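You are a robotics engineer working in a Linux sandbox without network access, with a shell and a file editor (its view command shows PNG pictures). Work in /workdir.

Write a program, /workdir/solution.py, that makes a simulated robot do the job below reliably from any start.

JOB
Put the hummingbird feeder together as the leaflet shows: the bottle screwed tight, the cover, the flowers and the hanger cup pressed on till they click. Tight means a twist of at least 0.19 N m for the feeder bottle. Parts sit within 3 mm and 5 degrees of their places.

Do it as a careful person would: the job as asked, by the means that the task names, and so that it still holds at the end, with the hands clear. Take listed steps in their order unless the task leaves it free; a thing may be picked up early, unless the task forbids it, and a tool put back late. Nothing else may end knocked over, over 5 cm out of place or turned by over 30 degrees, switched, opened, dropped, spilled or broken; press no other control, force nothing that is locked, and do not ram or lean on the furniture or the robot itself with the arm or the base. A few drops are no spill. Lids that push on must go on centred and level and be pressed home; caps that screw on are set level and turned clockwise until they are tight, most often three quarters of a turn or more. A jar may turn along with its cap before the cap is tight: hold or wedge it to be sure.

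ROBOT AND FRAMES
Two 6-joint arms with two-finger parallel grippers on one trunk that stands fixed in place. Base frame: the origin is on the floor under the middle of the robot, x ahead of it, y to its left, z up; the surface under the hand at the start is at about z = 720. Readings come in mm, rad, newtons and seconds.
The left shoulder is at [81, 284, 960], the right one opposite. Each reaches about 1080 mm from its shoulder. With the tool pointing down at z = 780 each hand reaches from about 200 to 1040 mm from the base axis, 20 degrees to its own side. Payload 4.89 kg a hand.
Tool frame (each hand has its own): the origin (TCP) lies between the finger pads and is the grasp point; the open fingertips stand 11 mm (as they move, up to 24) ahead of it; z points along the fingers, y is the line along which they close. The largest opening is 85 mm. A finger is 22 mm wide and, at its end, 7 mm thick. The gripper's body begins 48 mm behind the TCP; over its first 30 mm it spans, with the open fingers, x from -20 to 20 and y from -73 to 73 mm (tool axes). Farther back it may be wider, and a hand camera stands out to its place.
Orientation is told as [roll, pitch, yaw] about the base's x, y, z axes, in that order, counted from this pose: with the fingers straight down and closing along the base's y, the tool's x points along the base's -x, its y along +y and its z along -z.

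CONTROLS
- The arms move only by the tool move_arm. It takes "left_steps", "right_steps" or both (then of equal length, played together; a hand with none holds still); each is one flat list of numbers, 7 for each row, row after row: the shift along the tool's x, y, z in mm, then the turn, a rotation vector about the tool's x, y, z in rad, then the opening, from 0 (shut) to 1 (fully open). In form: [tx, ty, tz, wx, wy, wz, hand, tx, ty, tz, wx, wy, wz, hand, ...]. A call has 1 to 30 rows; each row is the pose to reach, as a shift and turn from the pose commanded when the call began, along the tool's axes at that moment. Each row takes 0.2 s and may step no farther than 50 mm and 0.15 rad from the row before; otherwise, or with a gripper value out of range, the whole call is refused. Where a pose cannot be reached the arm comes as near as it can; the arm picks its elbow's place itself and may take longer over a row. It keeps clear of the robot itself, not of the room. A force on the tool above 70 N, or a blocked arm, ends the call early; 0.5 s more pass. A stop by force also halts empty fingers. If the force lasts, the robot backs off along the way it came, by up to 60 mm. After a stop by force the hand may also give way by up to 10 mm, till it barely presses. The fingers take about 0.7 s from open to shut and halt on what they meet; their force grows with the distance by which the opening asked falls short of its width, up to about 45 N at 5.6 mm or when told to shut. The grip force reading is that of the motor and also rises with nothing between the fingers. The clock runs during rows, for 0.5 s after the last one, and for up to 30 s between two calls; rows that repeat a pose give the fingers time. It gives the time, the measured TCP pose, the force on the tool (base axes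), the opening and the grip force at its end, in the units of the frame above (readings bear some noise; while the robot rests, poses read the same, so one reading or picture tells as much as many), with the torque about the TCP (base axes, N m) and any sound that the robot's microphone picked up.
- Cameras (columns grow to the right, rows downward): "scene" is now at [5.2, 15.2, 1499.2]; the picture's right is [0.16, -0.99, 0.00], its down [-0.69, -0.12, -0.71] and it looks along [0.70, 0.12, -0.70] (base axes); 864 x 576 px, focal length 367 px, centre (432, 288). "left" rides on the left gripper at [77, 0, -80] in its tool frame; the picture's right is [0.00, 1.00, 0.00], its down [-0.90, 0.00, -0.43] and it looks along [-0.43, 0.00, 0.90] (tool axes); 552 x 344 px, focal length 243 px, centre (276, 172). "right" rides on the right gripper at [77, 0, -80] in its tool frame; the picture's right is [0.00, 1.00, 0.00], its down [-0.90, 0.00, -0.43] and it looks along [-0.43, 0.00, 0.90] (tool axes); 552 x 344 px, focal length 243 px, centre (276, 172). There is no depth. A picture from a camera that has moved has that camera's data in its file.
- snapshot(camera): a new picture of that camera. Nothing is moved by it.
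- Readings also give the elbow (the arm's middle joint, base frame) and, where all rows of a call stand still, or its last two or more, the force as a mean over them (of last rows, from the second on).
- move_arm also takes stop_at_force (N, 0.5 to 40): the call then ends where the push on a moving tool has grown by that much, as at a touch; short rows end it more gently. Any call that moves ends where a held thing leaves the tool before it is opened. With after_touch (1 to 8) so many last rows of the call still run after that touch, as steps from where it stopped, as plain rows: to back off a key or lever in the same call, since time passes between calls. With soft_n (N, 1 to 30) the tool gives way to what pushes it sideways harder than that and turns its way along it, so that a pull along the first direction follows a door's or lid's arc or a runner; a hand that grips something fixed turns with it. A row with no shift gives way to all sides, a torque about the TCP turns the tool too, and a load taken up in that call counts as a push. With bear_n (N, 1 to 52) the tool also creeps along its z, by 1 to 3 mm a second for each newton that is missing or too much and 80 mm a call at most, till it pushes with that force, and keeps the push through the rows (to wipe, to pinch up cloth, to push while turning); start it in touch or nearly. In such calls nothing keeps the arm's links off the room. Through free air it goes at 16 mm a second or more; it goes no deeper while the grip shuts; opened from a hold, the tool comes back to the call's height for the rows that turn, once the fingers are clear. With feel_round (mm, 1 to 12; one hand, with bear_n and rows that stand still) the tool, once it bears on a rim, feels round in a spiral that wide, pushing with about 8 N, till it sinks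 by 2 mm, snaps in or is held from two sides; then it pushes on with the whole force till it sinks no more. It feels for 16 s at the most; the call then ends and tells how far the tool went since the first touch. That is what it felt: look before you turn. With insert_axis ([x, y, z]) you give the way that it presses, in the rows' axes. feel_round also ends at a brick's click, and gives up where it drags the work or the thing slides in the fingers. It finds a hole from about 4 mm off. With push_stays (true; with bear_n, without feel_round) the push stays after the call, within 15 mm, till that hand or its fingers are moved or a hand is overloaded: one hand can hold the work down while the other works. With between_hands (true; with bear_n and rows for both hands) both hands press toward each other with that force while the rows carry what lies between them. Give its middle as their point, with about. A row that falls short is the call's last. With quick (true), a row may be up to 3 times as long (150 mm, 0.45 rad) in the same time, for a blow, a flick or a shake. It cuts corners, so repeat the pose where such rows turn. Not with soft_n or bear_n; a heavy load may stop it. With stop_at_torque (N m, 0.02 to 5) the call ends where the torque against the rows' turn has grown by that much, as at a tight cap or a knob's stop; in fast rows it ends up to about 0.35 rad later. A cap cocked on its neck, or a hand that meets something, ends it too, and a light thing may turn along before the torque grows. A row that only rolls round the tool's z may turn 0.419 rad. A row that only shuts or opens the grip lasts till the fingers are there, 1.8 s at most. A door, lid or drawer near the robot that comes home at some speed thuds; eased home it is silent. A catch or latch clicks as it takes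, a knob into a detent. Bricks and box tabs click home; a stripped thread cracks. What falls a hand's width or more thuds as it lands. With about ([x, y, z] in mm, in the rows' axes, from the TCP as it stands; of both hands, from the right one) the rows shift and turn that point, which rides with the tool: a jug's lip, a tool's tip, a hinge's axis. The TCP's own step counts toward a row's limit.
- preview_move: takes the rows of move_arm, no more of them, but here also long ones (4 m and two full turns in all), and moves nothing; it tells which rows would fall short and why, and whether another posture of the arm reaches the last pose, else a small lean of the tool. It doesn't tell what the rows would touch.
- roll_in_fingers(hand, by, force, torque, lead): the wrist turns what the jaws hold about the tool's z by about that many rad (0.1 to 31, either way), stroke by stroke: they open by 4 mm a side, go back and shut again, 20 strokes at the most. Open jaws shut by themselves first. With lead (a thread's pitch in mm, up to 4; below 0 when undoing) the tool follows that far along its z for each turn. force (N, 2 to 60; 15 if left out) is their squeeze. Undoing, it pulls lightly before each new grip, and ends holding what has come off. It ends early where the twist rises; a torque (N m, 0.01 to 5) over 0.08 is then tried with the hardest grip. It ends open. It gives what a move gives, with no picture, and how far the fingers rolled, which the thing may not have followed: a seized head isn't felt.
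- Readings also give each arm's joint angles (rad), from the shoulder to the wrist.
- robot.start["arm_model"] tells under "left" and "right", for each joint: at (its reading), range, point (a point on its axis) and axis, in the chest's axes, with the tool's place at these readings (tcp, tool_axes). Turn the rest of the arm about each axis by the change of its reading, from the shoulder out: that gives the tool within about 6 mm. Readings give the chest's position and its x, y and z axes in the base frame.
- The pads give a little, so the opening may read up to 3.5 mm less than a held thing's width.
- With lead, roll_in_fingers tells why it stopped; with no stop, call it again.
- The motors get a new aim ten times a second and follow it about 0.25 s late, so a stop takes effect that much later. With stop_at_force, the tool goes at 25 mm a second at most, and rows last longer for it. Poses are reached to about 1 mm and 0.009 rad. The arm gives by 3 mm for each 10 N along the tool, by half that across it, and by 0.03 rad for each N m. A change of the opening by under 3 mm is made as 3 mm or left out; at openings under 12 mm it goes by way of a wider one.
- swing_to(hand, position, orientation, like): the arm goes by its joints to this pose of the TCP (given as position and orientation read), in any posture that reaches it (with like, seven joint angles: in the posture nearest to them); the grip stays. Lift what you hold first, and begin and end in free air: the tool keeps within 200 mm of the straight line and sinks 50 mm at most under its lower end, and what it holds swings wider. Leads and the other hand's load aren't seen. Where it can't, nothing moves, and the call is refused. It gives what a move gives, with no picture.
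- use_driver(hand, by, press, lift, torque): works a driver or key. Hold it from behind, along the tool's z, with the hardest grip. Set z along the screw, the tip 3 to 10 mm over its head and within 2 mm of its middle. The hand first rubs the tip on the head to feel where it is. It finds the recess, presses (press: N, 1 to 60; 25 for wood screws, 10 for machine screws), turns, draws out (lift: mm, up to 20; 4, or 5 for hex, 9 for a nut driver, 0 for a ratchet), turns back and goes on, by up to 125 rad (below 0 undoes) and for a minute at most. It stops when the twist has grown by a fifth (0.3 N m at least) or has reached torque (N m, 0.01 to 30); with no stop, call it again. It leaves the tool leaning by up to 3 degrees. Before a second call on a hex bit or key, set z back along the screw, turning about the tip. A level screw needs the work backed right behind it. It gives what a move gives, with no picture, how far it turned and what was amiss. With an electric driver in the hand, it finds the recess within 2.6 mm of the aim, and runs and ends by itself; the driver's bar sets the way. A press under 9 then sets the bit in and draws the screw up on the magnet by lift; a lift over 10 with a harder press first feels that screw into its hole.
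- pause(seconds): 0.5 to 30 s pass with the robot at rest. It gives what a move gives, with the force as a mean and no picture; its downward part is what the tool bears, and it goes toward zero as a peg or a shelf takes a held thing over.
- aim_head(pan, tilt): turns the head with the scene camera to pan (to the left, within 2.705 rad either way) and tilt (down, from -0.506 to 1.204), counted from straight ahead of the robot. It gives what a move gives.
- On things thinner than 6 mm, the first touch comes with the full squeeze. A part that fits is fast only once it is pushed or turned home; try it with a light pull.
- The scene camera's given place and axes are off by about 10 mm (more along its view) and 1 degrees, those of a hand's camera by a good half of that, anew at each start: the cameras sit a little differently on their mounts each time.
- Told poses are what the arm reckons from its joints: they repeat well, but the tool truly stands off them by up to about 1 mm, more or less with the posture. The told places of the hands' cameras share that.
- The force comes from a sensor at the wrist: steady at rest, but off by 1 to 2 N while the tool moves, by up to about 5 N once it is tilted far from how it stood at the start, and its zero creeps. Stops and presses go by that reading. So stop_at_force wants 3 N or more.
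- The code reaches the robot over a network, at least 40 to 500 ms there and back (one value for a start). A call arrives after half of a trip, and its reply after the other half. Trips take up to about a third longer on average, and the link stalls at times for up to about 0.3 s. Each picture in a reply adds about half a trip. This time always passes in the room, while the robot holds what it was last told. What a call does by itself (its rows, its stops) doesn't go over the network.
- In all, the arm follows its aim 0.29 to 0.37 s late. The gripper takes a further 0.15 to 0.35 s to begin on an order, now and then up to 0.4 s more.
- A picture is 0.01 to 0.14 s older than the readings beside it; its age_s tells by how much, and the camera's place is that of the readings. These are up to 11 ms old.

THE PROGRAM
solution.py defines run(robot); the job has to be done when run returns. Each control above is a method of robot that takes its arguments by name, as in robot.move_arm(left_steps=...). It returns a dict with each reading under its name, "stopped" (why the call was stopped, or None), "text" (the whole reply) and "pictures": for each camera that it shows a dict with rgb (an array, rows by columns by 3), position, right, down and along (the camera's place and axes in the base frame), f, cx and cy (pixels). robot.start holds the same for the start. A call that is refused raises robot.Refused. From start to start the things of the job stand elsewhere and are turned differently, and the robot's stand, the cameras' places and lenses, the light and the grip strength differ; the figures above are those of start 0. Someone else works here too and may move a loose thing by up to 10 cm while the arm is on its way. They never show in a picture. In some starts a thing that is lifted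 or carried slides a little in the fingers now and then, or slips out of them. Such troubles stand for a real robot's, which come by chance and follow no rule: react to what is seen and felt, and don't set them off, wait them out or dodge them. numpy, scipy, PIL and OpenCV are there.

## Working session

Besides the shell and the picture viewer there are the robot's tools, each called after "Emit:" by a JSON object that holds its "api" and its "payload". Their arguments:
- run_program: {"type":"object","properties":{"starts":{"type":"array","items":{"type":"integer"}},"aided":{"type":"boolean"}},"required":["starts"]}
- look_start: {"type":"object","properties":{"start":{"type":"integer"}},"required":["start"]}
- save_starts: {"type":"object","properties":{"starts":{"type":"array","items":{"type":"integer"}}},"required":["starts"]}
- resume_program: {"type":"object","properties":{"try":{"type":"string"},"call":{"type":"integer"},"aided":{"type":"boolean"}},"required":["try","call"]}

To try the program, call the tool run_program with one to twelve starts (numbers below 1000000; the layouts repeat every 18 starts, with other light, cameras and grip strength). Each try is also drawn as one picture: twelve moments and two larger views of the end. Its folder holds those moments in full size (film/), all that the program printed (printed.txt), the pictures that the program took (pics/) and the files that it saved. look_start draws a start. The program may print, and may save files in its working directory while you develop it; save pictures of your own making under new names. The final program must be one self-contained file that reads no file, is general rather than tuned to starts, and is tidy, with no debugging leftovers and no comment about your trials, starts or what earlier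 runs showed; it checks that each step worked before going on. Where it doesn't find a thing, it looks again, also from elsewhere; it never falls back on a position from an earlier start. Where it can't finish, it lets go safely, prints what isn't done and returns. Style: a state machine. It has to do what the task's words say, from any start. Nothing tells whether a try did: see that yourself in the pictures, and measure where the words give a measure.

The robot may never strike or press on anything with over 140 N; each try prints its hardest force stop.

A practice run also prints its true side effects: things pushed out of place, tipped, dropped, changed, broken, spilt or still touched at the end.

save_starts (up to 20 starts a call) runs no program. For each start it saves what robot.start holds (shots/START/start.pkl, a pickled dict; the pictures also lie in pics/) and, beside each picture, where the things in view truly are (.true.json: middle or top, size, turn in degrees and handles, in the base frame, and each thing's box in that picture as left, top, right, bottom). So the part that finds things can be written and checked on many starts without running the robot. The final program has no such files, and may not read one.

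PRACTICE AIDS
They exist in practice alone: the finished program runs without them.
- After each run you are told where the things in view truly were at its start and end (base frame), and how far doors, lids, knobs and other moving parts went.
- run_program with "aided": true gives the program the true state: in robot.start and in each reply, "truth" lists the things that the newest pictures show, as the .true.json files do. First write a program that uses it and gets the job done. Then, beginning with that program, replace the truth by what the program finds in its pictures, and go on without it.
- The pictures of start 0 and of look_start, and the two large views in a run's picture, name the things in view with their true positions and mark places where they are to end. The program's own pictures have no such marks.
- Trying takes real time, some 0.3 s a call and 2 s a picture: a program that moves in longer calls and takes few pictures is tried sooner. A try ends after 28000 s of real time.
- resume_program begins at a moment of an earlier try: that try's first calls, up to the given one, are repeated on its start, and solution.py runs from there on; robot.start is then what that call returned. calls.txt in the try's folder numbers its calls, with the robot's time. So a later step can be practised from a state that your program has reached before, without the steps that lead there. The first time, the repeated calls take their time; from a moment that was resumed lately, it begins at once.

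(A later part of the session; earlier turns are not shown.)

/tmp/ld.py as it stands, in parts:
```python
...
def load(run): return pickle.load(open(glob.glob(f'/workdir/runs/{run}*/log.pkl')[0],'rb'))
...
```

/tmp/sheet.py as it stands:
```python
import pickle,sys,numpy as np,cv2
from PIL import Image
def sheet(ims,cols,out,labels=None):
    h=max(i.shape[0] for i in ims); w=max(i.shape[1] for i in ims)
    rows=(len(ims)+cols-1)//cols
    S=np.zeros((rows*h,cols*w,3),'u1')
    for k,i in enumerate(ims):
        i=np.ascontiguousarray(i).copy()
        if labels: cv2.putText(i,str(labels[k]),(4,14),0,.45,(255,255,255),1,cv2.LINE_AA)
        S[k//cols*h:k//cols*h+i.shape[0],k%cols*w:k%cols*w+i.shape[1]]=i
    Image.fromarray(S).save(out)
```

Emit:
{"api": "run_program", "payload": {"starts": [2010,2011,2012,2002,2003,2004,2005,2006,2007,2008,2009,2013], "aided": true}}

```text
start 2010: the program ran to its end; ended at 721 s after 274 calls; force stops 0; side effects: none; picture: runs/029_start2010/film.png
truly, at the start (base frame, mm): feeder dish middle [877.0, 156.0, 733.0], turned 88.0 degrees; feeder cover middle [937.0, 390.0, 736.0], turned -160.0 degrees; feeder flower middle [697.0, -173.0, 732.0], turned -27.0 degrees; feeder flower middle [672.0, -66.0, 732.0], turned -105.0 degrees; feeder flower middle [884.0, -206.0, 732.0], turned 124.0 degrees; feeder flower middle [855.0, -97.0, 732.0], turned -151.0 degrees; feeder bottle middle [1055.0, -129.0, 748.0], turned 5.0 degrees; hanger cup middle [840.0, 550.0, 744.0], turned -150.0 degrees; flower block middle [775.0, -65.0, 729.0], turned -90.0 degrees
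truly, at the end (base frame, mm): feeder dish middle [625.0, 80.0, 733.0], turned 101.0 degrees; feeder cover middle [625.0, 80.0, 756.0], turned -169.0 degrees; feeder flower middle [602.0, 46.0, 754.0], turned -10.0 degrees; feeder flower middle [648.0, 114.0, 754.0], turned -83.0 degrees; feeder flower middle [659.0, 57.0, 754.0], turned 118.0 degrees; feeder flower middle [591.0, 103.0, 754.0], turned 176.0 degrees; feeder bottle middle [625.0, 80.0, 831.0], turned 177.0 degrees; hanger cup middle [625.0, 80.0, 931.0], turned 148.0 degrees
the cover is pressed home
the flower is pressed home
the flower is pressed home
the flower is pressed home
the flower is pressed home
the bottle is in the collar
the bottle took 3.0 turns and 0.35 N m; it stands +0.8 mm off its seat
the cup is pressed home
the feeder is put together

start 2011: the program ran to its end; ended at 763 s after 325 calls; force stops 0; side effects: none; picture: runs/029_start2011/film.png
truly, at the start (base frame, mm): feeder dish middle [927.0, 114.0, 733.0], turned -169.0 degrees; feeder cover middle [713.0, 323.0, 736.0], turned 102.0 degrees; feeder flower middle [743.0, 76.0, 732.0], turned 13.0 degrees; feeder flower middle [968.0, -197.0, 732.0], turned 59.0 degrees; feeder flower middle [742.0, -117.0, 732.0], turned 74.0 degrees; feeder flower middle [789.0, -12.0, 732.0], turned 94.0 degrees; feeder bottle middle [731.0, -310.0, 748.0], turned -78.0 degrees; hanger cup middle [908.0, 309.0, 744.0], turned 32.0 degrees; flower block middle [665.0, -100.0, 729.0], turned -106.0 degrees
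truly, at the end (base frame, mm): feeder dish middle [600.0, 120.0, 733.0], turned 160.0 degrees; feeder cover middle [600.0, 120.0, 756.0], turned 99.0 degrees; feeder flower middle [567.0, 144.0, 754.0], turned 18.0 degrees; feeder flower middle [576.0, 86.0, 754.0], turned 77.0 degrees; feeder flower middle [633.0, 96.0, 754.0], turned -111.0 degrees; feeder flower middle [624.0, 153.0, 754.0], turned 36.0 degrees; feeder bottle middle [600.0, 120.0, 831.0], turned -138.0 degrees; hanger cup middle [600.0, 120.0, 931.0], turned 165.0 degrees
the cover is pressed home
the flower is pressed home
the flower is pressed home
the flower is pressed home
the flower is pressed home
the bottle is in the collar
the bottle took 3.0 turns and 0.35 N m; it stands +0.6 mm off its seat
the cup is pressed home
the feeder is put together

start 2012: the program ran to its end; ended at 1401 s after 607 calls; force stops 0; side effects: hf moat on the floor; picture: runs/029_start2012/film.png
truly, at the start (base frame, mm): feeder dish middle [783.0, 223.0, 733.0], turned 72.0 degrees; feeder cover middle [771.0, 580.0, 736.0], turned -19.0 degrees; feeder flower middle [727.0, 402.0, 732.0], turned -167.0 degrees; feeder flower middle [981.0, 43.0, 732.0], turned 61.0 degrees; feeder flower middle [818.0, -210.0, 732.0], turned 127.0 degrees; feeder flower middle [690.0, 29.0, 732.0], turned 78.0 degrees; feeder bottle middle [969.0, 400.0, 748.0], turned 18.0 degrees; hanger cup middle [863.0, 457.0, 744.0], turned 85.0 degrees; flower block middle [775.0, -15.0, 729.0], turned -90.0 degrees
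truly, at the end (base frame, mm): feeder dish middle [698.0, 203.0, 733.0], turned 63.0 degrees; feeder cover middle [698.0, 203.0, 756.0], turned -28.0 degrees; feeder flower middle [737.0, 215.0, 754.0], turned 176.0 degrees; feeder flower middle [686.0, 242.0, 754.0], turned -162.0 degrees; feeder flower middle [710.0, 164.0, 754.0], turned 93.0 degrees; feeder flower middle [659.0, 191.0, 754.0], turned 101.0 degrees; feeder bottle middle [698.0, 203.0, 831.0], turned 155.0 degrees
pick: the fingers met something on the way to the dish
lay_down: the dish has slipped out of the fingers
the cover is pressed home
the flower is pressed home
the flower is pressed home
the flower is pressed home
the flower is pressed home
the bottle is in the collar
the bottle took 3.0 turns and 0.44 N m; it stands -0.7 mm off its seat
mount: the cup has slipped out of the fingers
choose: no cup is to be seen
choose: no cup is to be seen
choose: no cup is to be seen
choose: no cup is to be seen
choose: no cup is to be seen
choose: no cup is to be seen
choose: no cup is to be seen
not done: the hanger cup is not on

start 2002: the program ran to its end; ended at 602 s after 269 calls; force stops 0; side effects: none; picture: runs/029_start2002/film.png
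truly, at the start (base frame, mm): feeder dish middle [775.0, 21.0, 733.0], turned -109.0 degrees; feeder cover middle [911.0, 243.0, 736.0], turned 166.0 degrees; feeder flower middle [1030.0, -130.0, 732.0], turned -121.0 degrees; feeder flower middle [650.0, -157.0, 732.0], turned -179.0 degrees; feeder flower middle [934.0, -173.0, 732.0], turned -112.0 degrees; feeder flower middle [665.0, -294.0, 732.0], turned 77.0 degrees; feeder bottle middle [918.0, -307.0, 748.0], turned 142.0 degrees; hanger cup middle [678.0, 334.0, 744.0], turned -18.0 degrees; flower block middle [725.0, -215.0, 729.0], turned -90.0 degrees; bottle block middle [860.0, -170.0, 732.0], turned -90.0 degrees
truly, at the end (base frame, mm): feeder dish middle [660.0, 60.0, 733.0], turned -80.0 degrees; feeder cover middle [660.0, 60.0, 756.0], turned 160.0 degrees; feeder flower middle [642.0, 97.0, 754.0], turned 128.0 degrees; feeder flower middle [622.0, 43.0, 754.0], turned 177.0 degrees; feeder flower middle [677.0, 23.0, 754.0], turned -156.0 degrees; feeder flower middle [697.0, 77.0, 754.0], turned 80.0 degrees; feeder bottle middle [660.0, 60.0, 831.0], turned -154.0 degrees; hanger cup middle [660.0, 60.0, 931.0], turned 165.0 degrees
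the cover is pressed home
the flower is pressed home
the flower is pressed home
the flower is pressed home
the flower is pressed home
the bottle is in the collar
the bottle took 3.0 turns and 0.35 N m; it stands +0.8 mm off its seat
the cup is pressed home
the feeder is put together

start 2003: the program ran to its end; ended at 671 s after 262 calls; force stops 0; side effects: none; picture: runs/029_start2003/film.png
truly, at the start (base frame, mm): feeder dish middle [803.0, 206.0, 733.0], turned -91.0 degrees; feeder cover middle [669.0, 433.0, 736.0], turned -47.0 degrees; feeder flower middle [624.0, 202.0, 732.0], turned 90.0 degrees; feeder flower middle [984.0, 120.0, 732.0], turned -40.0 degrees; feeder flower middle [638.0, 73.0, 732.0], turned 48.0 degrees; feeder flower middle [670.0, 135.0, 732.0], turned -133.0 degrees; feeder bottle middle [847.0, -151.0, 748.0], turned -164.0 degrees; hanger cup middle [854.0, 394.0, 744.0], turned 95.0 degrees; flower block middle [725.0, -15.0, 729.0], turned -90.0 degrees
truly, at the end (base frame, mm): feeder dish middle [557.0, -64.0, 733.0], turned -105.0 degrees; feeder cover middle [557.0, -64.0, 756.0], turned -75.0 degrees; feeder flower middle [592.0, -84.0, 754.0], turned 85.0 degrees; feeder flower middle [578.0, -28.0, 754.0], turned -135.0 degrees; feeder flower middle [536.0, -99.0, 754.0], turned 88.0 degrees; feeder flower middle [521.0, -43.0, 754.0], turned -146.0 degrees; feeder bottle middle [557.0, -64.0, 831.0], turned -179.0 degrees; hanger cup middle [557.0, -64.0, 931.0], turned 150.0 degrees
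the cover is pressed home
the flower is pressed home
the flower is pressed home
the flower is pressed home
the flower is pressed home
the bottle is in the collar
the bottle took 3.0 turns and 0.46 N m; it stands +1.1 mm off its seat
the cup is pressed home
the feeder is put together

start 2004: the program ran to its end; ended at 615 s after 270 calls; force stops 0; side effects: none; picture: runs/029_start2004/film.png
truly, at the start (base frame, mm): feeder dish middle [615.0, 234.0, 733.0], turned 123.0 degrees; feeder cover middle [840.0, 360.0, 736.0], turned 81.0 degrees; feeder flower middle [890.0, 86.0, 732.0], turned -163.0 degrees; feeder flower middle [795.0, -217.0, 732.0], turned 119.0 degrees; feeder flower middle [882.0, 143.0, 732.0], turned 129.0 degrees; feeder flower middle [650.0, -118.0, 732.0], turned -126.0 degrees; feeder bottle middle [943.0, -50.0, 748.0], turned 53.0 degrees; hanger cup middle [797.0, 185.0, 744.0], turned 109.0 degrees; flower block middle [676.0, -154.0, 729.0], turned -107.0 degrees; bottle block middle [810.0, -70.0, 732.0], turned -90.0 degrees
truly, at the end (base frame, mm): feeder dish middle [660.0, 81.0, 733.0], turned 99.0 degrees; feeder cover middle [660.0, 81.0, 756.0], turned 70.0 degrees; feeder flower middle [677.0, 44.0, 754.0], turned 161.0 degrees; feeder flower middle [623.0, 64.0, 754.0], turned 118.0 degrees; feeder flower middle [697.0, 98.0, 754.0], turned 150.0 degrees; feeder flower middle [643.0, 118.0, 754.0], turned -156.0 degrees; feeder bottle middle [660.0, 81.0, 831.0], turned 162.0 degrees; hanger cup middle [660.0, 81.0, 931.0], turned 165.0 degrees
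the cover is pressed home
the flower is pressed home
the flower is pressed home
the flower is pressed home
the flower is pressed home
the bottle is in the collar
the bottle took 3.0 turns and 0.35 N m; it stands -0.1 mm off its seat
the cup is pressed home
the feeder is put together

start 2005: the program ran to its end; ended at 601 s after 257 calls; force stops 0; side effects: none; picture: runs/029_start2005/film.png
truly, at the start (base frame, mm): feeder dish middle [715.0, 197.0, 733.0], turned 88.0 degrees; feeder cover middle [737.0, 383.0, 736.0], turned 30.0 degrees; feeder flower middle [864.0, 276.0, 732.0], turned 54.0 degrees; feeder flower middle [786.0, 57.0, 732.0], turned 145.0 degrees; feeder flower middle [672.0, -41.0, 729.0], turned -28.0 degrees; feeder flower middle [796.0, -141.0, 732.0], turned -63.0 degrees; feeder bottle middle [958.0, 153.0, 748.0], turned -63.0 degrees; hanger cup middle [701.0, 607.0, 744.0], turned -135.0 degrees; flower block middle [716.0, -45.0, 729.0], turned -93.0 degrees; bottle block middle [860.0, 30.0, 732.0], turned -90.0 degrees
truly, at the end (base frame, mm): feeder dish middle [713.0, 196.0, 733.0], turned 86.0 degrees; feeder cover middle [713.0, 196.0, 756.0], turned 26.0 degrees; feeder flower middle [700.0, 157.0, 754.0], turned 107.0 degrees; feeder flower middle [752.0, 182.0, 754.0], turned 148.0 degrees; feeder flower middle [726.0, 234.0, 754.0], turned -23.0 degrees; feeder flower middle [674.0, 209.0, 754.0], turned -114.0 degrees; feeder bottle middle [713.0, 196.0, 831.0], turned 160.0 degrees; hanger cup middle [713.0, 196.0, 931.0], turned 165.0 degrees
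the cover is pressed home
the flower is pressed home
the flower is pressed home
the flower is pressed home
the flower is pressed home
the bottle is in the collar
the bottle took 3.0 turns and 0.34 N m; it stands -0.3 mm off its seat
the cup is pressed home
the feeder is put together

start 2006: the program ran to its end; ended at 670 s after 288 calls; force stops 0; side effects: none; picture: runs/029_start2006/film.png
truly, at the start (base frame, mm): feeder dish middle [678.0, 305.0, 733.0], turned 107.0 degrees; feeder cover middle [910.0, 396.0, 736.0], turned 71.0 degrees; feeder flower middle [883.0, 41.0, 732.0], turned 91.0 degrees; feeder flower middle [739.0, -87.0, 732.0], turned 47.0 degrees; feeder flower middle [1022.0, 233.0, 732.0], turned 122.0 degrees; feeder flower middle [886.0, -94.0, 732.0], turned 55.0 degrees; feeder bottle middle [737.0, 33.0, 748.0], turned 11.0 degrees; hanger cup middle [855.0, 532.0, 744.0], turned -114.0 degrees; flower block middle [825.0, -15.0, 729.0], turned -90.0 degrees; bottle block middle [960.0, 30.0, 732.0], turned -90.0 degrees
truly, at the end (base frame, mm): feeder dish middle [579.0, 37.0, 733.0], turned 97.0 degrees; feeder cover middle [579.0, 37.0, 756.0], turned 66.0 degrees; feeder flower middle [594.0, -1.0, 754.0], turned 43.0 degrees; feeder flower middle [541.0, 22.0, 754.0], turned -84.0 degrees; feeder flower middle [564.0, 75.0, 754.0], turned -78.0 degrees; feeder flower middle [618.0, 52.0, 754.0], turned 60.0 degrees; feeder bottle middle [579.0, 37.0, 831.0], turned -155.0 degrees; hanger cup middle [579.0, 37.0, 931.0], turned 150.0 degrees
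the cover is pressed home
the flower is pressed home
the flower is pressed home
the flower is pressed home
the flower is pressed home
the bottle is in the collar
the bottle took 3.0 turns and 0.34 N m; it stands -0.1 mm off its seat
the cup is pressed home
the feeder is put together

start 2007: the program ran to its end; ended at 648 s after 257 calls; force stops 0; side effects: none; picture: runs/029_start2007/film.png
truly, at the start (base frame, mm): feeder dish middle [845.0, 159.0, 733.0], turned -80.0 degrees; feeder cover middle [851.0, 348.0, 736.0], turned -92.0 degrees; feeder flower middle [659.0, 111.0, 732.0], turned -91.0 degrees; feeder flower middle [630.0, 60.0, 732.0], turned 135.0 degrees; feeder flower middle [864.0, -193.0, 732.0], turned 96.0 degrees; feeder flower middle [599.0, -71.0, 732.0], turned 35.0 degrees; feeder bottle middle [801.0, -92.0, 748.0], turned 17.0 degrees; hanger cup middle [702.0, 512.0, 744.0], turned 172.0 degrees; flower block middle [725.0, -65.0, 729.0], turned -90.0 degrees
truly, at the end (base frame, mm): feeder dish middle [539.0, 178.0, 733.0], turned -80.0 degrees; feeder cover middle [539.0, 178.0, 756.0], turned -80.0 degrees; feeder flower middle [506.0, 201.0, 754.0], turned -96.0 degrees; feeder flower middle [573.0, 155.0, 754.0], turned 134.0 degrees; feeder flower middle [563.0, 212.0, 754.0], turned 149.0 degrees; feeder flower middle [516.0, 144.0, 754.0], turned 47.0 degrees; feeder bottle middle [539.0, 178.0, 831.0], turned -155.0 degrees; hanger cup middle [539.0, 178.0, 931.0], turned -180.0 degrees
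the cover is pressed home
the flower is pressed home
the flower is pressed home
the flower is pressed home
the flower is pressed home
the bottle is in the collar
the bottle took 3.0 turns and 0.35 N m; it stands +0.4 mm off its seat
the cup is pressed home
the feeder is put together

start 2008: the program ran to its end; ended at 583 s after 253 calls; force stops 0; side effects: none; picture: runs/029_start2008/film.png
truly, at the start (base frame, mm): feeder dish middle [807.0, 234.0, 733.0], turned -168.0 degrees; feeder cover middle [627.0, 523.0, 736.0], turned -162.0 degrees; feeder flower middle [805.0, 21.0, 732.0], turned 83.0 degrees; feeder flower middle [650.0, -203.0, 732.0], turned -35.0 degrees; feeder flower middle [889.0, -174.0, 732.0], turned 147.0 degrees; feeder flower middle [650.0, -19.0, 732.0], turned 138.0 degrees; feeder bottle middle [736.0, -269.0, 749.0], turned -158.0 degrees; hanger cup middle [624.0, 274.0, 744.0], turned -100.0 degrees; flower block middle [725.0, -115.0, 729.0], turned -90.0 degrees; leaflet middle [1046.0, 349.0, 853.0], turned -96.0 degrees; bottle block middle [860.0, -70.0, 732.0], turned -90.0 degrees
truly, at the end (base frame, mm): feeder dish middle [680.0, 121.0, 733.0], turned -179.0 degrees; feeder cover middle [680.0, 121.0, 756.0], turned -179.0 degrees; feeder flower middle [709.0, 92.0, 754.0], turned 76.0 degrees; feeder flower middle [651.0, 91.0, 754.0], turned -24.0 degrees; feeder flower middle [708.0, 150.0, 754.0], turned 166.0 degrees; feeder flower middle [651.0, 149.0, 754.0], turned 90.0 degrees; feeder bottle middle [680.0, 121.0, 831.0], turned -107.0 degrees; hanger cup middle [680.0, 121.0, 931.0], turned 48.0 degrees
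the cover is pressed home
the flower is pressed home
the flower is pressed home
the flower is pressed home
the flower is pressed home
the bottle is in the collar
the bottle took 3.0 turns and 0.34 N m; it stands +1.5 mm off its seat
the cup is pressed home
the feeder is put together

start 2009: the program ran to its end; ended at 775 s after 325 calls; force stops 0; side effects: none; picture: runs/029_start2009/film.png
truly, at the start (base frame, mm): feeder dish middle [911.0, 177.0, 733.0], turned -174.0 degrees; feeder cover middle [890.0, 401.0, 736.0], turned 111.0 degrees; feeder flower middle [852.0, -263.0, 732.0], turned -176.0 degrees; feeder flower middle [725.0, 142.0, 732.0], turned -166.0 degrees; feeder flower middle [962.0, 13.0, 732.0], turned 45.0 degrees; feeder flower middle [699.0, -116.0, 732.0], turned 107.0 degrees; feeder bottle middle [693.0, 19.0, 748.0], turned -100.0 degrees; hanger cup middle [759.0, 265.0, 744.0], turned -177.0 degrees; flower block middle [825.0, -115.0, 729.0], turned -90.0 degrees; bottle block middle [960.0, -70.0, 732.0], turned -90.0 degrees
truly, at the end (base frame, mm): feeder dish middle [580.0, 177.0, 733.0], turned 177.0 degrees; feeder cover middle [580.0, 177.0, 756.0], turned 87.0 degrees; feeder flower middle [610.0, 204.0, 754.0], turned -90.0 degrees; feeder flower middle [552.0, 207.0, 754.0], turned -170.0 degrees; feeder flower middle [607.0, 146.0, 754.0], turned -121.0 degrees; feeder flower middle [549.0, 149.0, 754.0], turned -11.0 degrees; feeder bottle middle [580.0, 177.0, 831.0], turned -171.0 degrees; hanger cup middle [580.0, 177.0, 931.0], turned 180.0 degrees
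the cover is pressed home
lift: the flower has slipped out of the fingers
the flower is pressed home
the flower is pressed home
the flower is pressed home
the flower is pressed home
the bottle is in the collar
the bottle took 3.0 turns and 0.36 N m; it stands -0.8 mm off its seat
the cup is pressed home
the feeder is put together

start 2013: the program ran to its end; ended at 708 s after 270 calls; force stops 0; side effects: none; picture: runs/029_start2013/film.png
truly, at the start (base frame, mm): feeder dish middle [881.0, 47.0, 733.0], turned 101.0 degrees; feeder cover middle [889.0, 296.0, 736.0], turned 143.0 degrees; feeder flower middle [876.0, -302.0, 732.0], turned -132.0 degrees; feeder flower middle [560.0, -274.0, 732.0], turned -75.0 degrees; feeder flower middle [667.0, 0.0, 732.0], turned 170.0 degrees; feeder flower middle [760.0, -262.0, 732.0], turned -90.0 degrees; feeder bottle middle [871.0, -188.0, 748.0], turned 101.0 degrees; hanger cup middle [541.0, 284.0, 744.0], turned 95.0 degrees; flower block middle [725.0, -165.0, 729.0], turned -90.0 degrees; bottle block middle [860.0, -120.0, 732.0], turned -90.0 degrees
truly, at the end (base frame, mm): feeder dish middle [661.0, 139.0, 733.0], turned 100.0 degrees; feeder cover middle [661.0, 139.0, 756.0], turned 130.0 degrees; feeder flower middle [665.0, 180.0, 754.0], turned -66.0 degrees; feeder flower middle [620.0, 143.0, 754.0], turned -66.0 degrees; feeder flower middle [657.0, 98.0, 754.0], turned -153.0 degrees; feeder flower middle [702.0, 136.0, 754.0], turned -67.0 degrees; feeder bottle middle [661.0, 139.0, 831.0], turned -154.0 degrees; hanger cup middle [661.0, 139.0, 931.0], turned 165.0 degrees
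the cover is pressed home
the flower is pressed home
the flower is pressed home
the flower is pressed home
the flower is pressed home
the bottle is in the collar
the bottle took 3.0 turns and 0.34 N m; it stands +2.4 mm off its seat
the cup is pressed home
the feeder is put together
```

```bash
cd /workdir && python3 /tmp/audit.py 029; /tmp/tr 029_start2012 | grep -v "map \|mount [lr]" | sed -n '1,24p'; grep -n "" runs/029_start2012/trace.txt | sed -n '/bottle took/,/STATE survey/p' | cut -c1-210
```

```text
9_start2002 {'survey': 1, 'approach': 9, 'pick': 9, 'lay_down': 2} 
9_start2003 {'survey': 1, 'approach': 8, 'pick': 8, 'lay_down': 1} 
9_start2004 {'survey': 1, 'approach': 9, 'pick': 9, 'lay_down': 2} 
9_start2005 {'survey': 1, 'approach': 8, 'pick': 8, 'lay_down': 1} 
9_start2006 {'survey': 1, 'approach': 10, 'pick': 10, 'lay_down': 2} hard@185
9_start2007 {'survey': 1, 'approach': 8, 'pick': 8, 'lay_down': 1} 
9_start2008 {'survey': 1, 'approach': 8, 'pick': 8, 'lay_down': 1} 
9_start2009 {'survey': 2, 'approach': 10, 'pick': 10, 'lay_down': 2, 'search': 1} 
9_start2010 {'survey': 1, 'approach': 9, 'pick': 9, 'lay_down': 2} b10@264
9_start2011 {'survey': 1, 'approach': 12, 'pick': 12, 'lay_down': 4} fF@192 fF@197 b10@314 hard@316
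9_start2012 {'survey': 10, 'approach': 10, 'pick': 10, 'lay_down': 2, 'search': 7} picktouch@35 picktouch@36 thud@325 thud@326 thud@327
9_start2013 {'survey': 1, 'approach': 9, 'pick': 9, 'lay_down': 2} 
STATE survey cpu0
3 t8.8 aim_head right n0 {'pan': 0.1, 'tilt': 0.8} p[449.7, -599.6, 1079.4] F[-0.3, -0.1, 0.3] Tz-0.01 gap85.2 
STATE choose cpu41
STATE approach cpu41
pic 11 det dish [783. 223. 733.] tilt0.0 s0.93 ERR[-0.3 -0.2 0. ] truetilt0
STATE pick cpu41
35 t121.3 left n13 {'saf': 7} p[775.5, 278.1, 770.8] F[0.5, 0.4, 1.6] Tz0.04 gap19.2 STOP 12 
36 t122.5 left n4 {'saf': 7} p[775.8, 277.9, 770.7] F[0.6, 0.5, 1.2] Tz0.03 gap19.2 STOP 3 
PRINT pick: the fingers met something on the way to the dish
STATE recover cpu41
STATE survey cpu41
40 t130.4 aim_head right n0 {'pan': 0.1, 'tilt': 0.8} p[450.4, -600.2, 1078.4] F[-0.2, 0.2, -0.5] Tz0.0 gap85.2 
STATE choose cpu55
STATE approach cpu55
pic 23 det dish [733. 237. 733.] tilt0.0 s0.93 ERR[-0.1 -0.4 0. ] truetilt0
STATE pick cpu55
72 t215.0 left n12 {'saf': 7} p[723.5, 291.7, 757.3] F[0.0, 0.7, 0.5] Tz0.04 gap19.6 
STATE lift cpu55
STATE lay_down cpu55
77 t221.0 left n12 {} p[633.5, 203.0, 835.5] F[-0.2, 1.1, 0.7] Tz0.05 gap0.0 STOP 6 (left hand): the held thing left the tool; the comman 
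78 t222.3 pause right n0 {'seconds': 0.8} p[453.2, -601.5, 1079.4] F[-0.5, 0.4, -1.0] Tz-0.01 gap85.2 
PRINT lay_down: the dish has slipped out of the fingers
STATE recover cpu55
STATE survey cpu56
375:   # PRINT the bottle took 3.0 turns and 0.44 N m; it stands -0.7 mm off its seat
376:   # STATE choose cpu79
377:   # STATE approach cpu79
378:314 t714.8 move_arm left n20 {} p[866.7, 484.0, 827.7] F[0.3, 0.0, 0.4] Tz0.0 gap63.9  
379:   # pic 78 det cup [863. 457. 744.] tilt92.0 s0.84 ERR[0.4 0.4 0.1] truetilt92
380:   # STATE pick cpu79
381:316 t716.4 move_arm left n3 {} p[865.6, 483.7, 826.5] F[0.5, 0.0, 0.4] Tz-0.02 gap63.9  
382:317 t717.7 move_arm left n3 {} p[865.4, 474.8, 803.5] F[0.1, 0.7, 0.5] Tz0.0 gap63.9  
383:318 t721.0 move_arm left n13 {'stop_at_force': 7} p[863.4, 456.7, 748.6] F[0.3, 0.6, 0.3] Tz0.01 gap63.9  
384:320 t722.9 move_arm left n1 {} p[863.5, 455.7, 748.9] F[0.2, 0.3, 0.3] Tz-0.01 gap47.6  
385:   # STATE lift cpu79
386:321 t724.2 move_arm left n3 {} p[863.2, 456.8, 760.6] F[0.3, 0.6, -0.1] Tz-0.03 gap47.6  
387:322 t725.6 move_arm left n4 {} p[864.8, 483.1, 827.4] F[0.8, 0.4, -0.4] Tz-0.07 gap47.6  
388:   # pic 80 held cup [865. 483. 822.] tilt92.7 s0.98 ERR[-0.   0.3 -0. ] truetilt92 seen0.65 surp1.4 dfoot [ 0.8 -0.1  1.3] dang 0.3 foot [862.4 453.9 823.4]
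389:   # STATE mount cpu79
390:325 t729.1 move_arm left n25 {} p[651.6, 313.0, 925.8] F[0.8, -0.2, 0.1] Tz-0.02 gap7.1 stopped in row 14 (left hand): the held thing left the tool; the comma ['heard: thud']
391:326 t730.5 pause right n0 {'seconds': 0.8} p[451.8, -600.1, 1082.1] F[-0.6, 0.2, 0.0] Tz0.01 gap0.0  ['heard: thud']
392:   # PRINT mount: the cup has slipped out of the fingers
393:   # STATE recover cpu80
394:327 t731.3 move_arm left n1 {} p[651.5, 312.9, 926.0] F[0.6, -0.3, 0.4] Tz0.0 gap0.0  ['heard: thud']
395:328 t732.8 move_arm left n4 {} p[641.5, 315.4, 985.8] F[0.9, -0.7, 0.2] Tz-0.03 gap0.0  
396:   # STATE survey cpu80
```

View /workdir/runs/029_start2012/film.png

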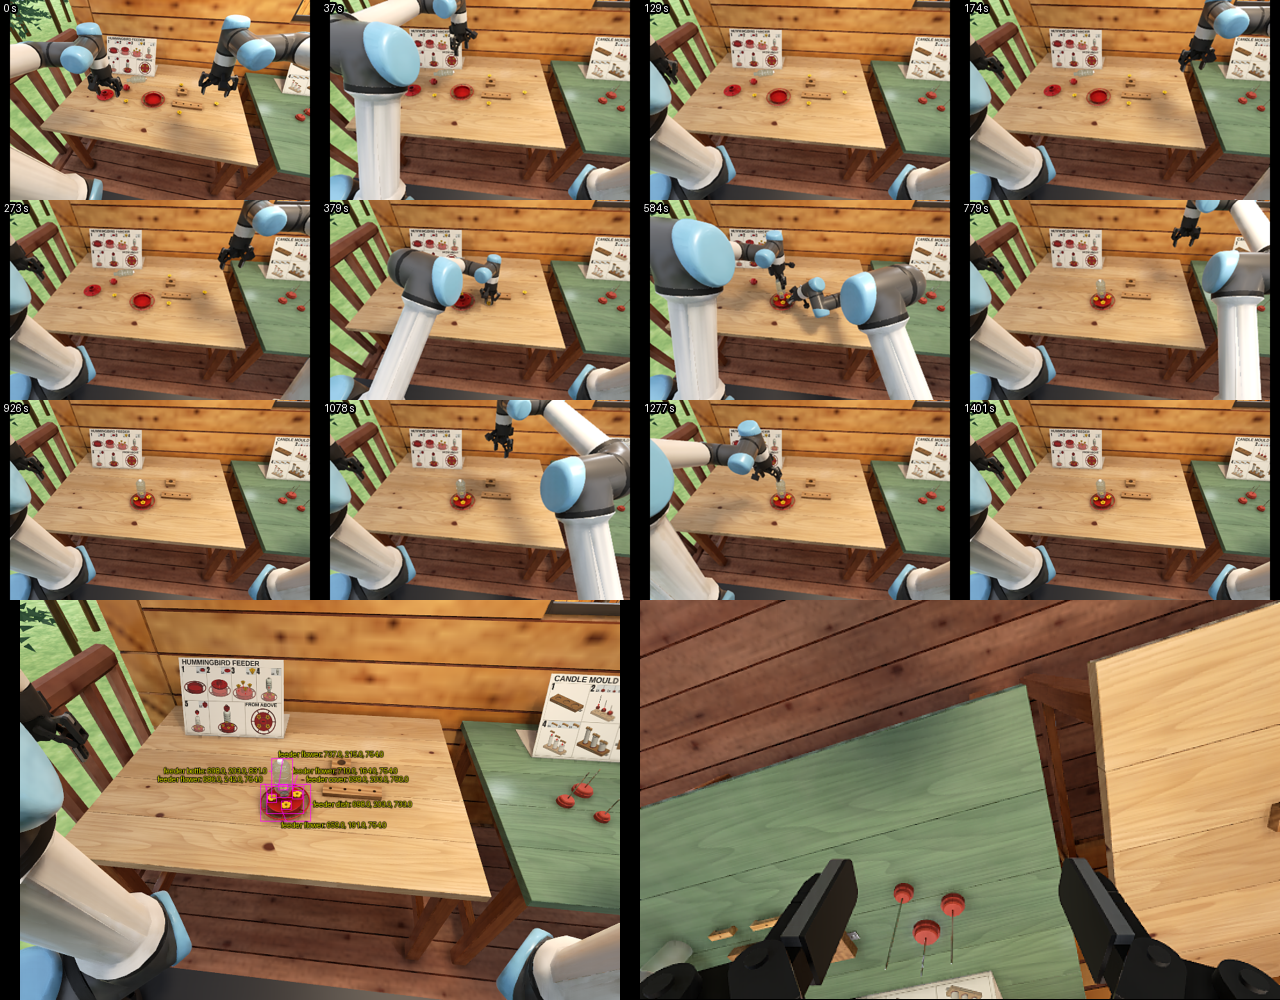

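```bash
cd /workdir; mkdir -p versions/v6; cp dev/*.py versions/v6/; cat dev/inject.py; grep -n "" runs/029_start2002/trace.txt | sed -n '/bottle took/,/STATE inspect/p' | cut -c1-170 | head -24; python3 - <<'E'
import pickle,numpy as np,glob,json
exec(open('/tmp/ld.py').read())
# table edges per layout from the scene picture are not in truth; print what truth has
L=pickle.load(open('/workdir/runs/029_start2012/log.pkl','rb'))
print({t['name'] for e in L for t in e['truth'] or []})
E
```

```text
# ==== dev fault injection: the harness lets go of parts near the feeder
_INJ={}
_line_up=Job.line_up
def _inj_line_up(self,arm,tool_at):
    if 'rng' not in _INJ:
        _INJ['rng']=np.random.default_rng(int(abs(self.link.robot.start['left_position'][0]*10+self.link.robot.start['pictures']['scene']['f']*1000)))
        _INJ['left']={COVER:1,FLOWER:3,BOTTLE:1,CUP:1}
    rng,shape=_INJ['rng'],arm.load.shape
    _line_up(self,arm,tool_at)
    if _INJ['left'][shape]>0 and not _INJ.get('skip'):
        _INJ['left'][shape]-=1; _INJ['skip']=True
        d=rng.choice([0,1,1])*rng.uniform(3,{FLOWER:25,COVER:60,BOTTLE:30,CUP:20}[shape])*heading(rng.uniform(0,7)); up=rng.uniform(4,22)
        goal=arm.pose.shifted(d+up*Z)
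        if self.room(arm).along(arm,[goal],arm.gap+16,arm.load)<2: goal=arm.pose.shifted(d+(up+22)*Z)
        arm.move(arm.pose.shifted((goal.p[2]-arm.pose.p[2])*Z)); arm.move(goal)
        _dbg('INJECT',shape.name,(goal.p-tool_at(FITTINGS[shape].missed).p).round(0))
        thing=arm.held; arm.load=None
        arm.set_gap(arm.gap+16); self.link.call('pause',seconds=1.0)
        raise Setback(f'INJECTED drop of the {shape.name}',thing)
    _INJ['skip']=False
Job.line_up=_inj_line_up
293:   # PRINT the bottle took 3.0 turns and 0.35 N m; it stands +0.8 mm off its seat
294:   # STATE choose cpu50
295:242 t549.6 move_arm right n24 {} p[452.5, -600.9, 1079.5] F[-0.3, 0.0, -0.5] Tz-0.02 gap84.8  
296:   # STATE approach cpu50
297:243 t554.8 move_arm left n18 {} p[708.6, 323.2, 826.3] F[1.0, -0.2, -0.1] Tz0.06 gap64.8  
298:   # pic 55 det cup [678. 333. 744.] tilt92.0 s0.73 ERR[-0.1 -1.1  0.1] truetilt92
299:   # STATE pick cpu50
300:245 t556.3 move_arm left n3 {} p[708.5, 323.1, 826.4] F[0.0, 0.7, 0.2] Tz0.12 gap64.8  
301:246 t557.6 move_arm left n3 {} p[699.5, 326.0, 803.1] F[0.3, 0.1, -0.1] Tz0.07 gap64.8  
302:247 t561.0 move_arm left n13 {'stop_at_force': 7} p[677.2, 332.6, 748.2] F[1.4, -0.4, 0.1] Tz0.07 gap64.8  
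303:249 t563.2 move_arm left n1 {} p[677.2, 332.5, 748.3] F[0.6, -0.2, 0.1] Tz0.05 gap47.6  
304:   # STATE lift cpu50
305:250 t564.5 move_arm left n3 {} p[677.0, 332.5, 759.7] F[1.3, 0.5, 0.1] Tz0.12 gap47.6  
306:251 t566.0 move_arm left n4 {} p[708.8, 323.0, 827.7] F[0.3, 0.4, -0.2] Tz0.08 gap47.6  
307:   # pic 57 held cup [709. 323. 823.] tilt92.0 s0.89 ERR[ 0.3 -1.1  0. ] truetilt92 seen0.65 surp0.8 dfoot [-0.3 -0.1  0.4] dang 0.4 foot [681.2 332.  824.1]
308:   # STATE mount cpu51
309:254 t571.6 move_arm left n23 {} p[540.0, 89.8, 989.0] F[-1.6, 0.8, 0.5] Tz-0.1 gap47.6  
310:   # pic 59 held cup [544.  89. 990.] tilt0.7 s0.81 ERR[-0.7 -0.4  0.8] truetilt0 seen0.65 surp0.4 dfoot [-0.2 -0.   0. ] dang 0.6 foot [544.7  88.7 960.3]
311:   # pic 59 feeder True dish [661.  59. 733.] tilt0.0 s0.00 ERR[-0.4 -1.3  0. ] truetilt0 yaw24.7 off x119.73 y2.28 z240.3
312:256 t574.6 move_arm left n11 {} p[656.4, 60.0, 946.6] F[-1.2, 0.4, 1.7] Tz-0.03 gap47.6  
313:   # pic 60 held cup [661.  59. 947.] tilt0.2 s0.81 ERR[-0.2 -1.2  0.3] truetilt1 seen0.65 surp0.1 dfoot [-0.  0.  0.] dang 0.1 foot [660.7  58.8 917.8]
314:   # pic 60 feeder True dish [660.  59. 733.] tilt0.0 s0.00 ERR[-0.6 -1.   0. ] truetilt0 yaw24.7 off x-0.39 y0.17 z197.8
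315:258 t576.0 move_arm left n3 {} p[656.5, 59.8, 940.6] F[-1.8, 0.4, 0.7] Tz-0.04 gap47.6  
316:259 t578.1 move_arm left n10 {'stop_at_force': 4} p[656.5, 59.7, 931.6] F[-1.7, 0.2, 2.5] Tz-0.02 gap47.6 stopped in row 8 (left hand): the force on the tool changed 
{'feeder bottle', 'flower block', 'feeder flower', 'feeder dish', 'bottle block', 'feeder cover', 'hanger cup', 'leaflet'}
```

```bash
cd /workdir && ls -la . dev versions && wc -l dev/*.py solution.py
```

```text
.:
total 148
drwxr-xr-x  8 agent agent   4096 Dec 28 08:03 .
drwxr-xr-x 22 root  root    4096 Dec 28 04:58 ..
-rw-r--r--  1 agent agent     34 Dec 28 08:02 .gitignore
drwxr-xr-x  2 agent agent   4096 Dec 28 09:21 dev
drwxr-xr-x  2 agent agent   4096 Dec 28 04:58 pics
drwxr-xr-x 93 agent agent   4096 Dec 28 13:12 runs
drwxr-xr-x 20 agent agent   4096 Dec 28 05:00 shots
-rw-r--r--  1 agent agent 107656 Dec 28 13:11 solution.py
drwxr-xr-x  3 agent agent   4096 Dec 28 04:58 start0
drwxr-xr-x  8 agent agent   4096 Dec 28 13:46 versions

dev:
total 156
drwxr-xr-x 2 agent agent  4096 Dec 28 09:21 .
drwxr-xr-x 8 agent agent  4096 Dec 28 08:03 ..
-rw-r--r-- 1 agent agent  2837 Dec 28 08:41 a_geo.py
-rw-r--r-- 1 agent agent  7447 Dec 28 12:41 b_shapes.py
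-rw-r--r-- 1 agent agent  4791 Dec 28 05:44 base0.py
-rwxr-xr-x 1 agent agent   279 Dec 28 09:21 build.sh
-rw-r--r-- 1 agent agent 30042 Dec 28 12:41 c_vision.py
-rw-r--r-- 1 agent agent  9314 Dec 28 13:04 d_arm.py
-rw-r--r-- 1 agent agent 14834 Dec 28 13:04 e_plan.py
-rw-r--r-- 1 agent agent 38235 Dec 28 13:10 f_job.py
-rw-r--r-- 1 agent agent  4947 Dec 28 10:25 harness.py
-rw-r--r-- 1 agent agent  1213 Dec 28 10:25 inject.py
-rw-r--r-- 1 agent agent  6594 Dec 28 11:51 sim.py
-rw-r--r-- 1 agent agent  3355 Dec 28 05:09 vis0.py

versions:
total 32
drwxr-xr-x 8 agent agent 4096 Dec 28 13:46 .
drwxr-xr-x 8 agent agent 4096 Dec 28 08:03 ..
drwxr-xr-x 2 agent agent 4096 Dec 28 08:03 v1
drwxr-xr-x 2 agent agent 4096 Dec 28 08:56 v2
drwxr-xr-x 2 agent agent 4096 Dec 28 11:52 v3
drwxr-xr-x 2 agent agent 4096 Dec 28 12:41 v4
drwxr-xr-x 2 agent agent 4096 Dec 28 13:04 v5
drwxr-xr-x 2 agent agent 4096 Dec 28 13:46 v6
   106 dev/a_geo.py
   145 dev/b_shapes.py
    89 dev/base0.py
   561 dev/c_vision.py
   204 dev/d_arm.py
   286 dev/e_plan.py
   744 dev/f_job.py
    91 dev/harness.py
    22 dev/inject.py
   113 dev/sim.py
    71 dev/vis0.py
  2137 solution.py
  4569 total
```

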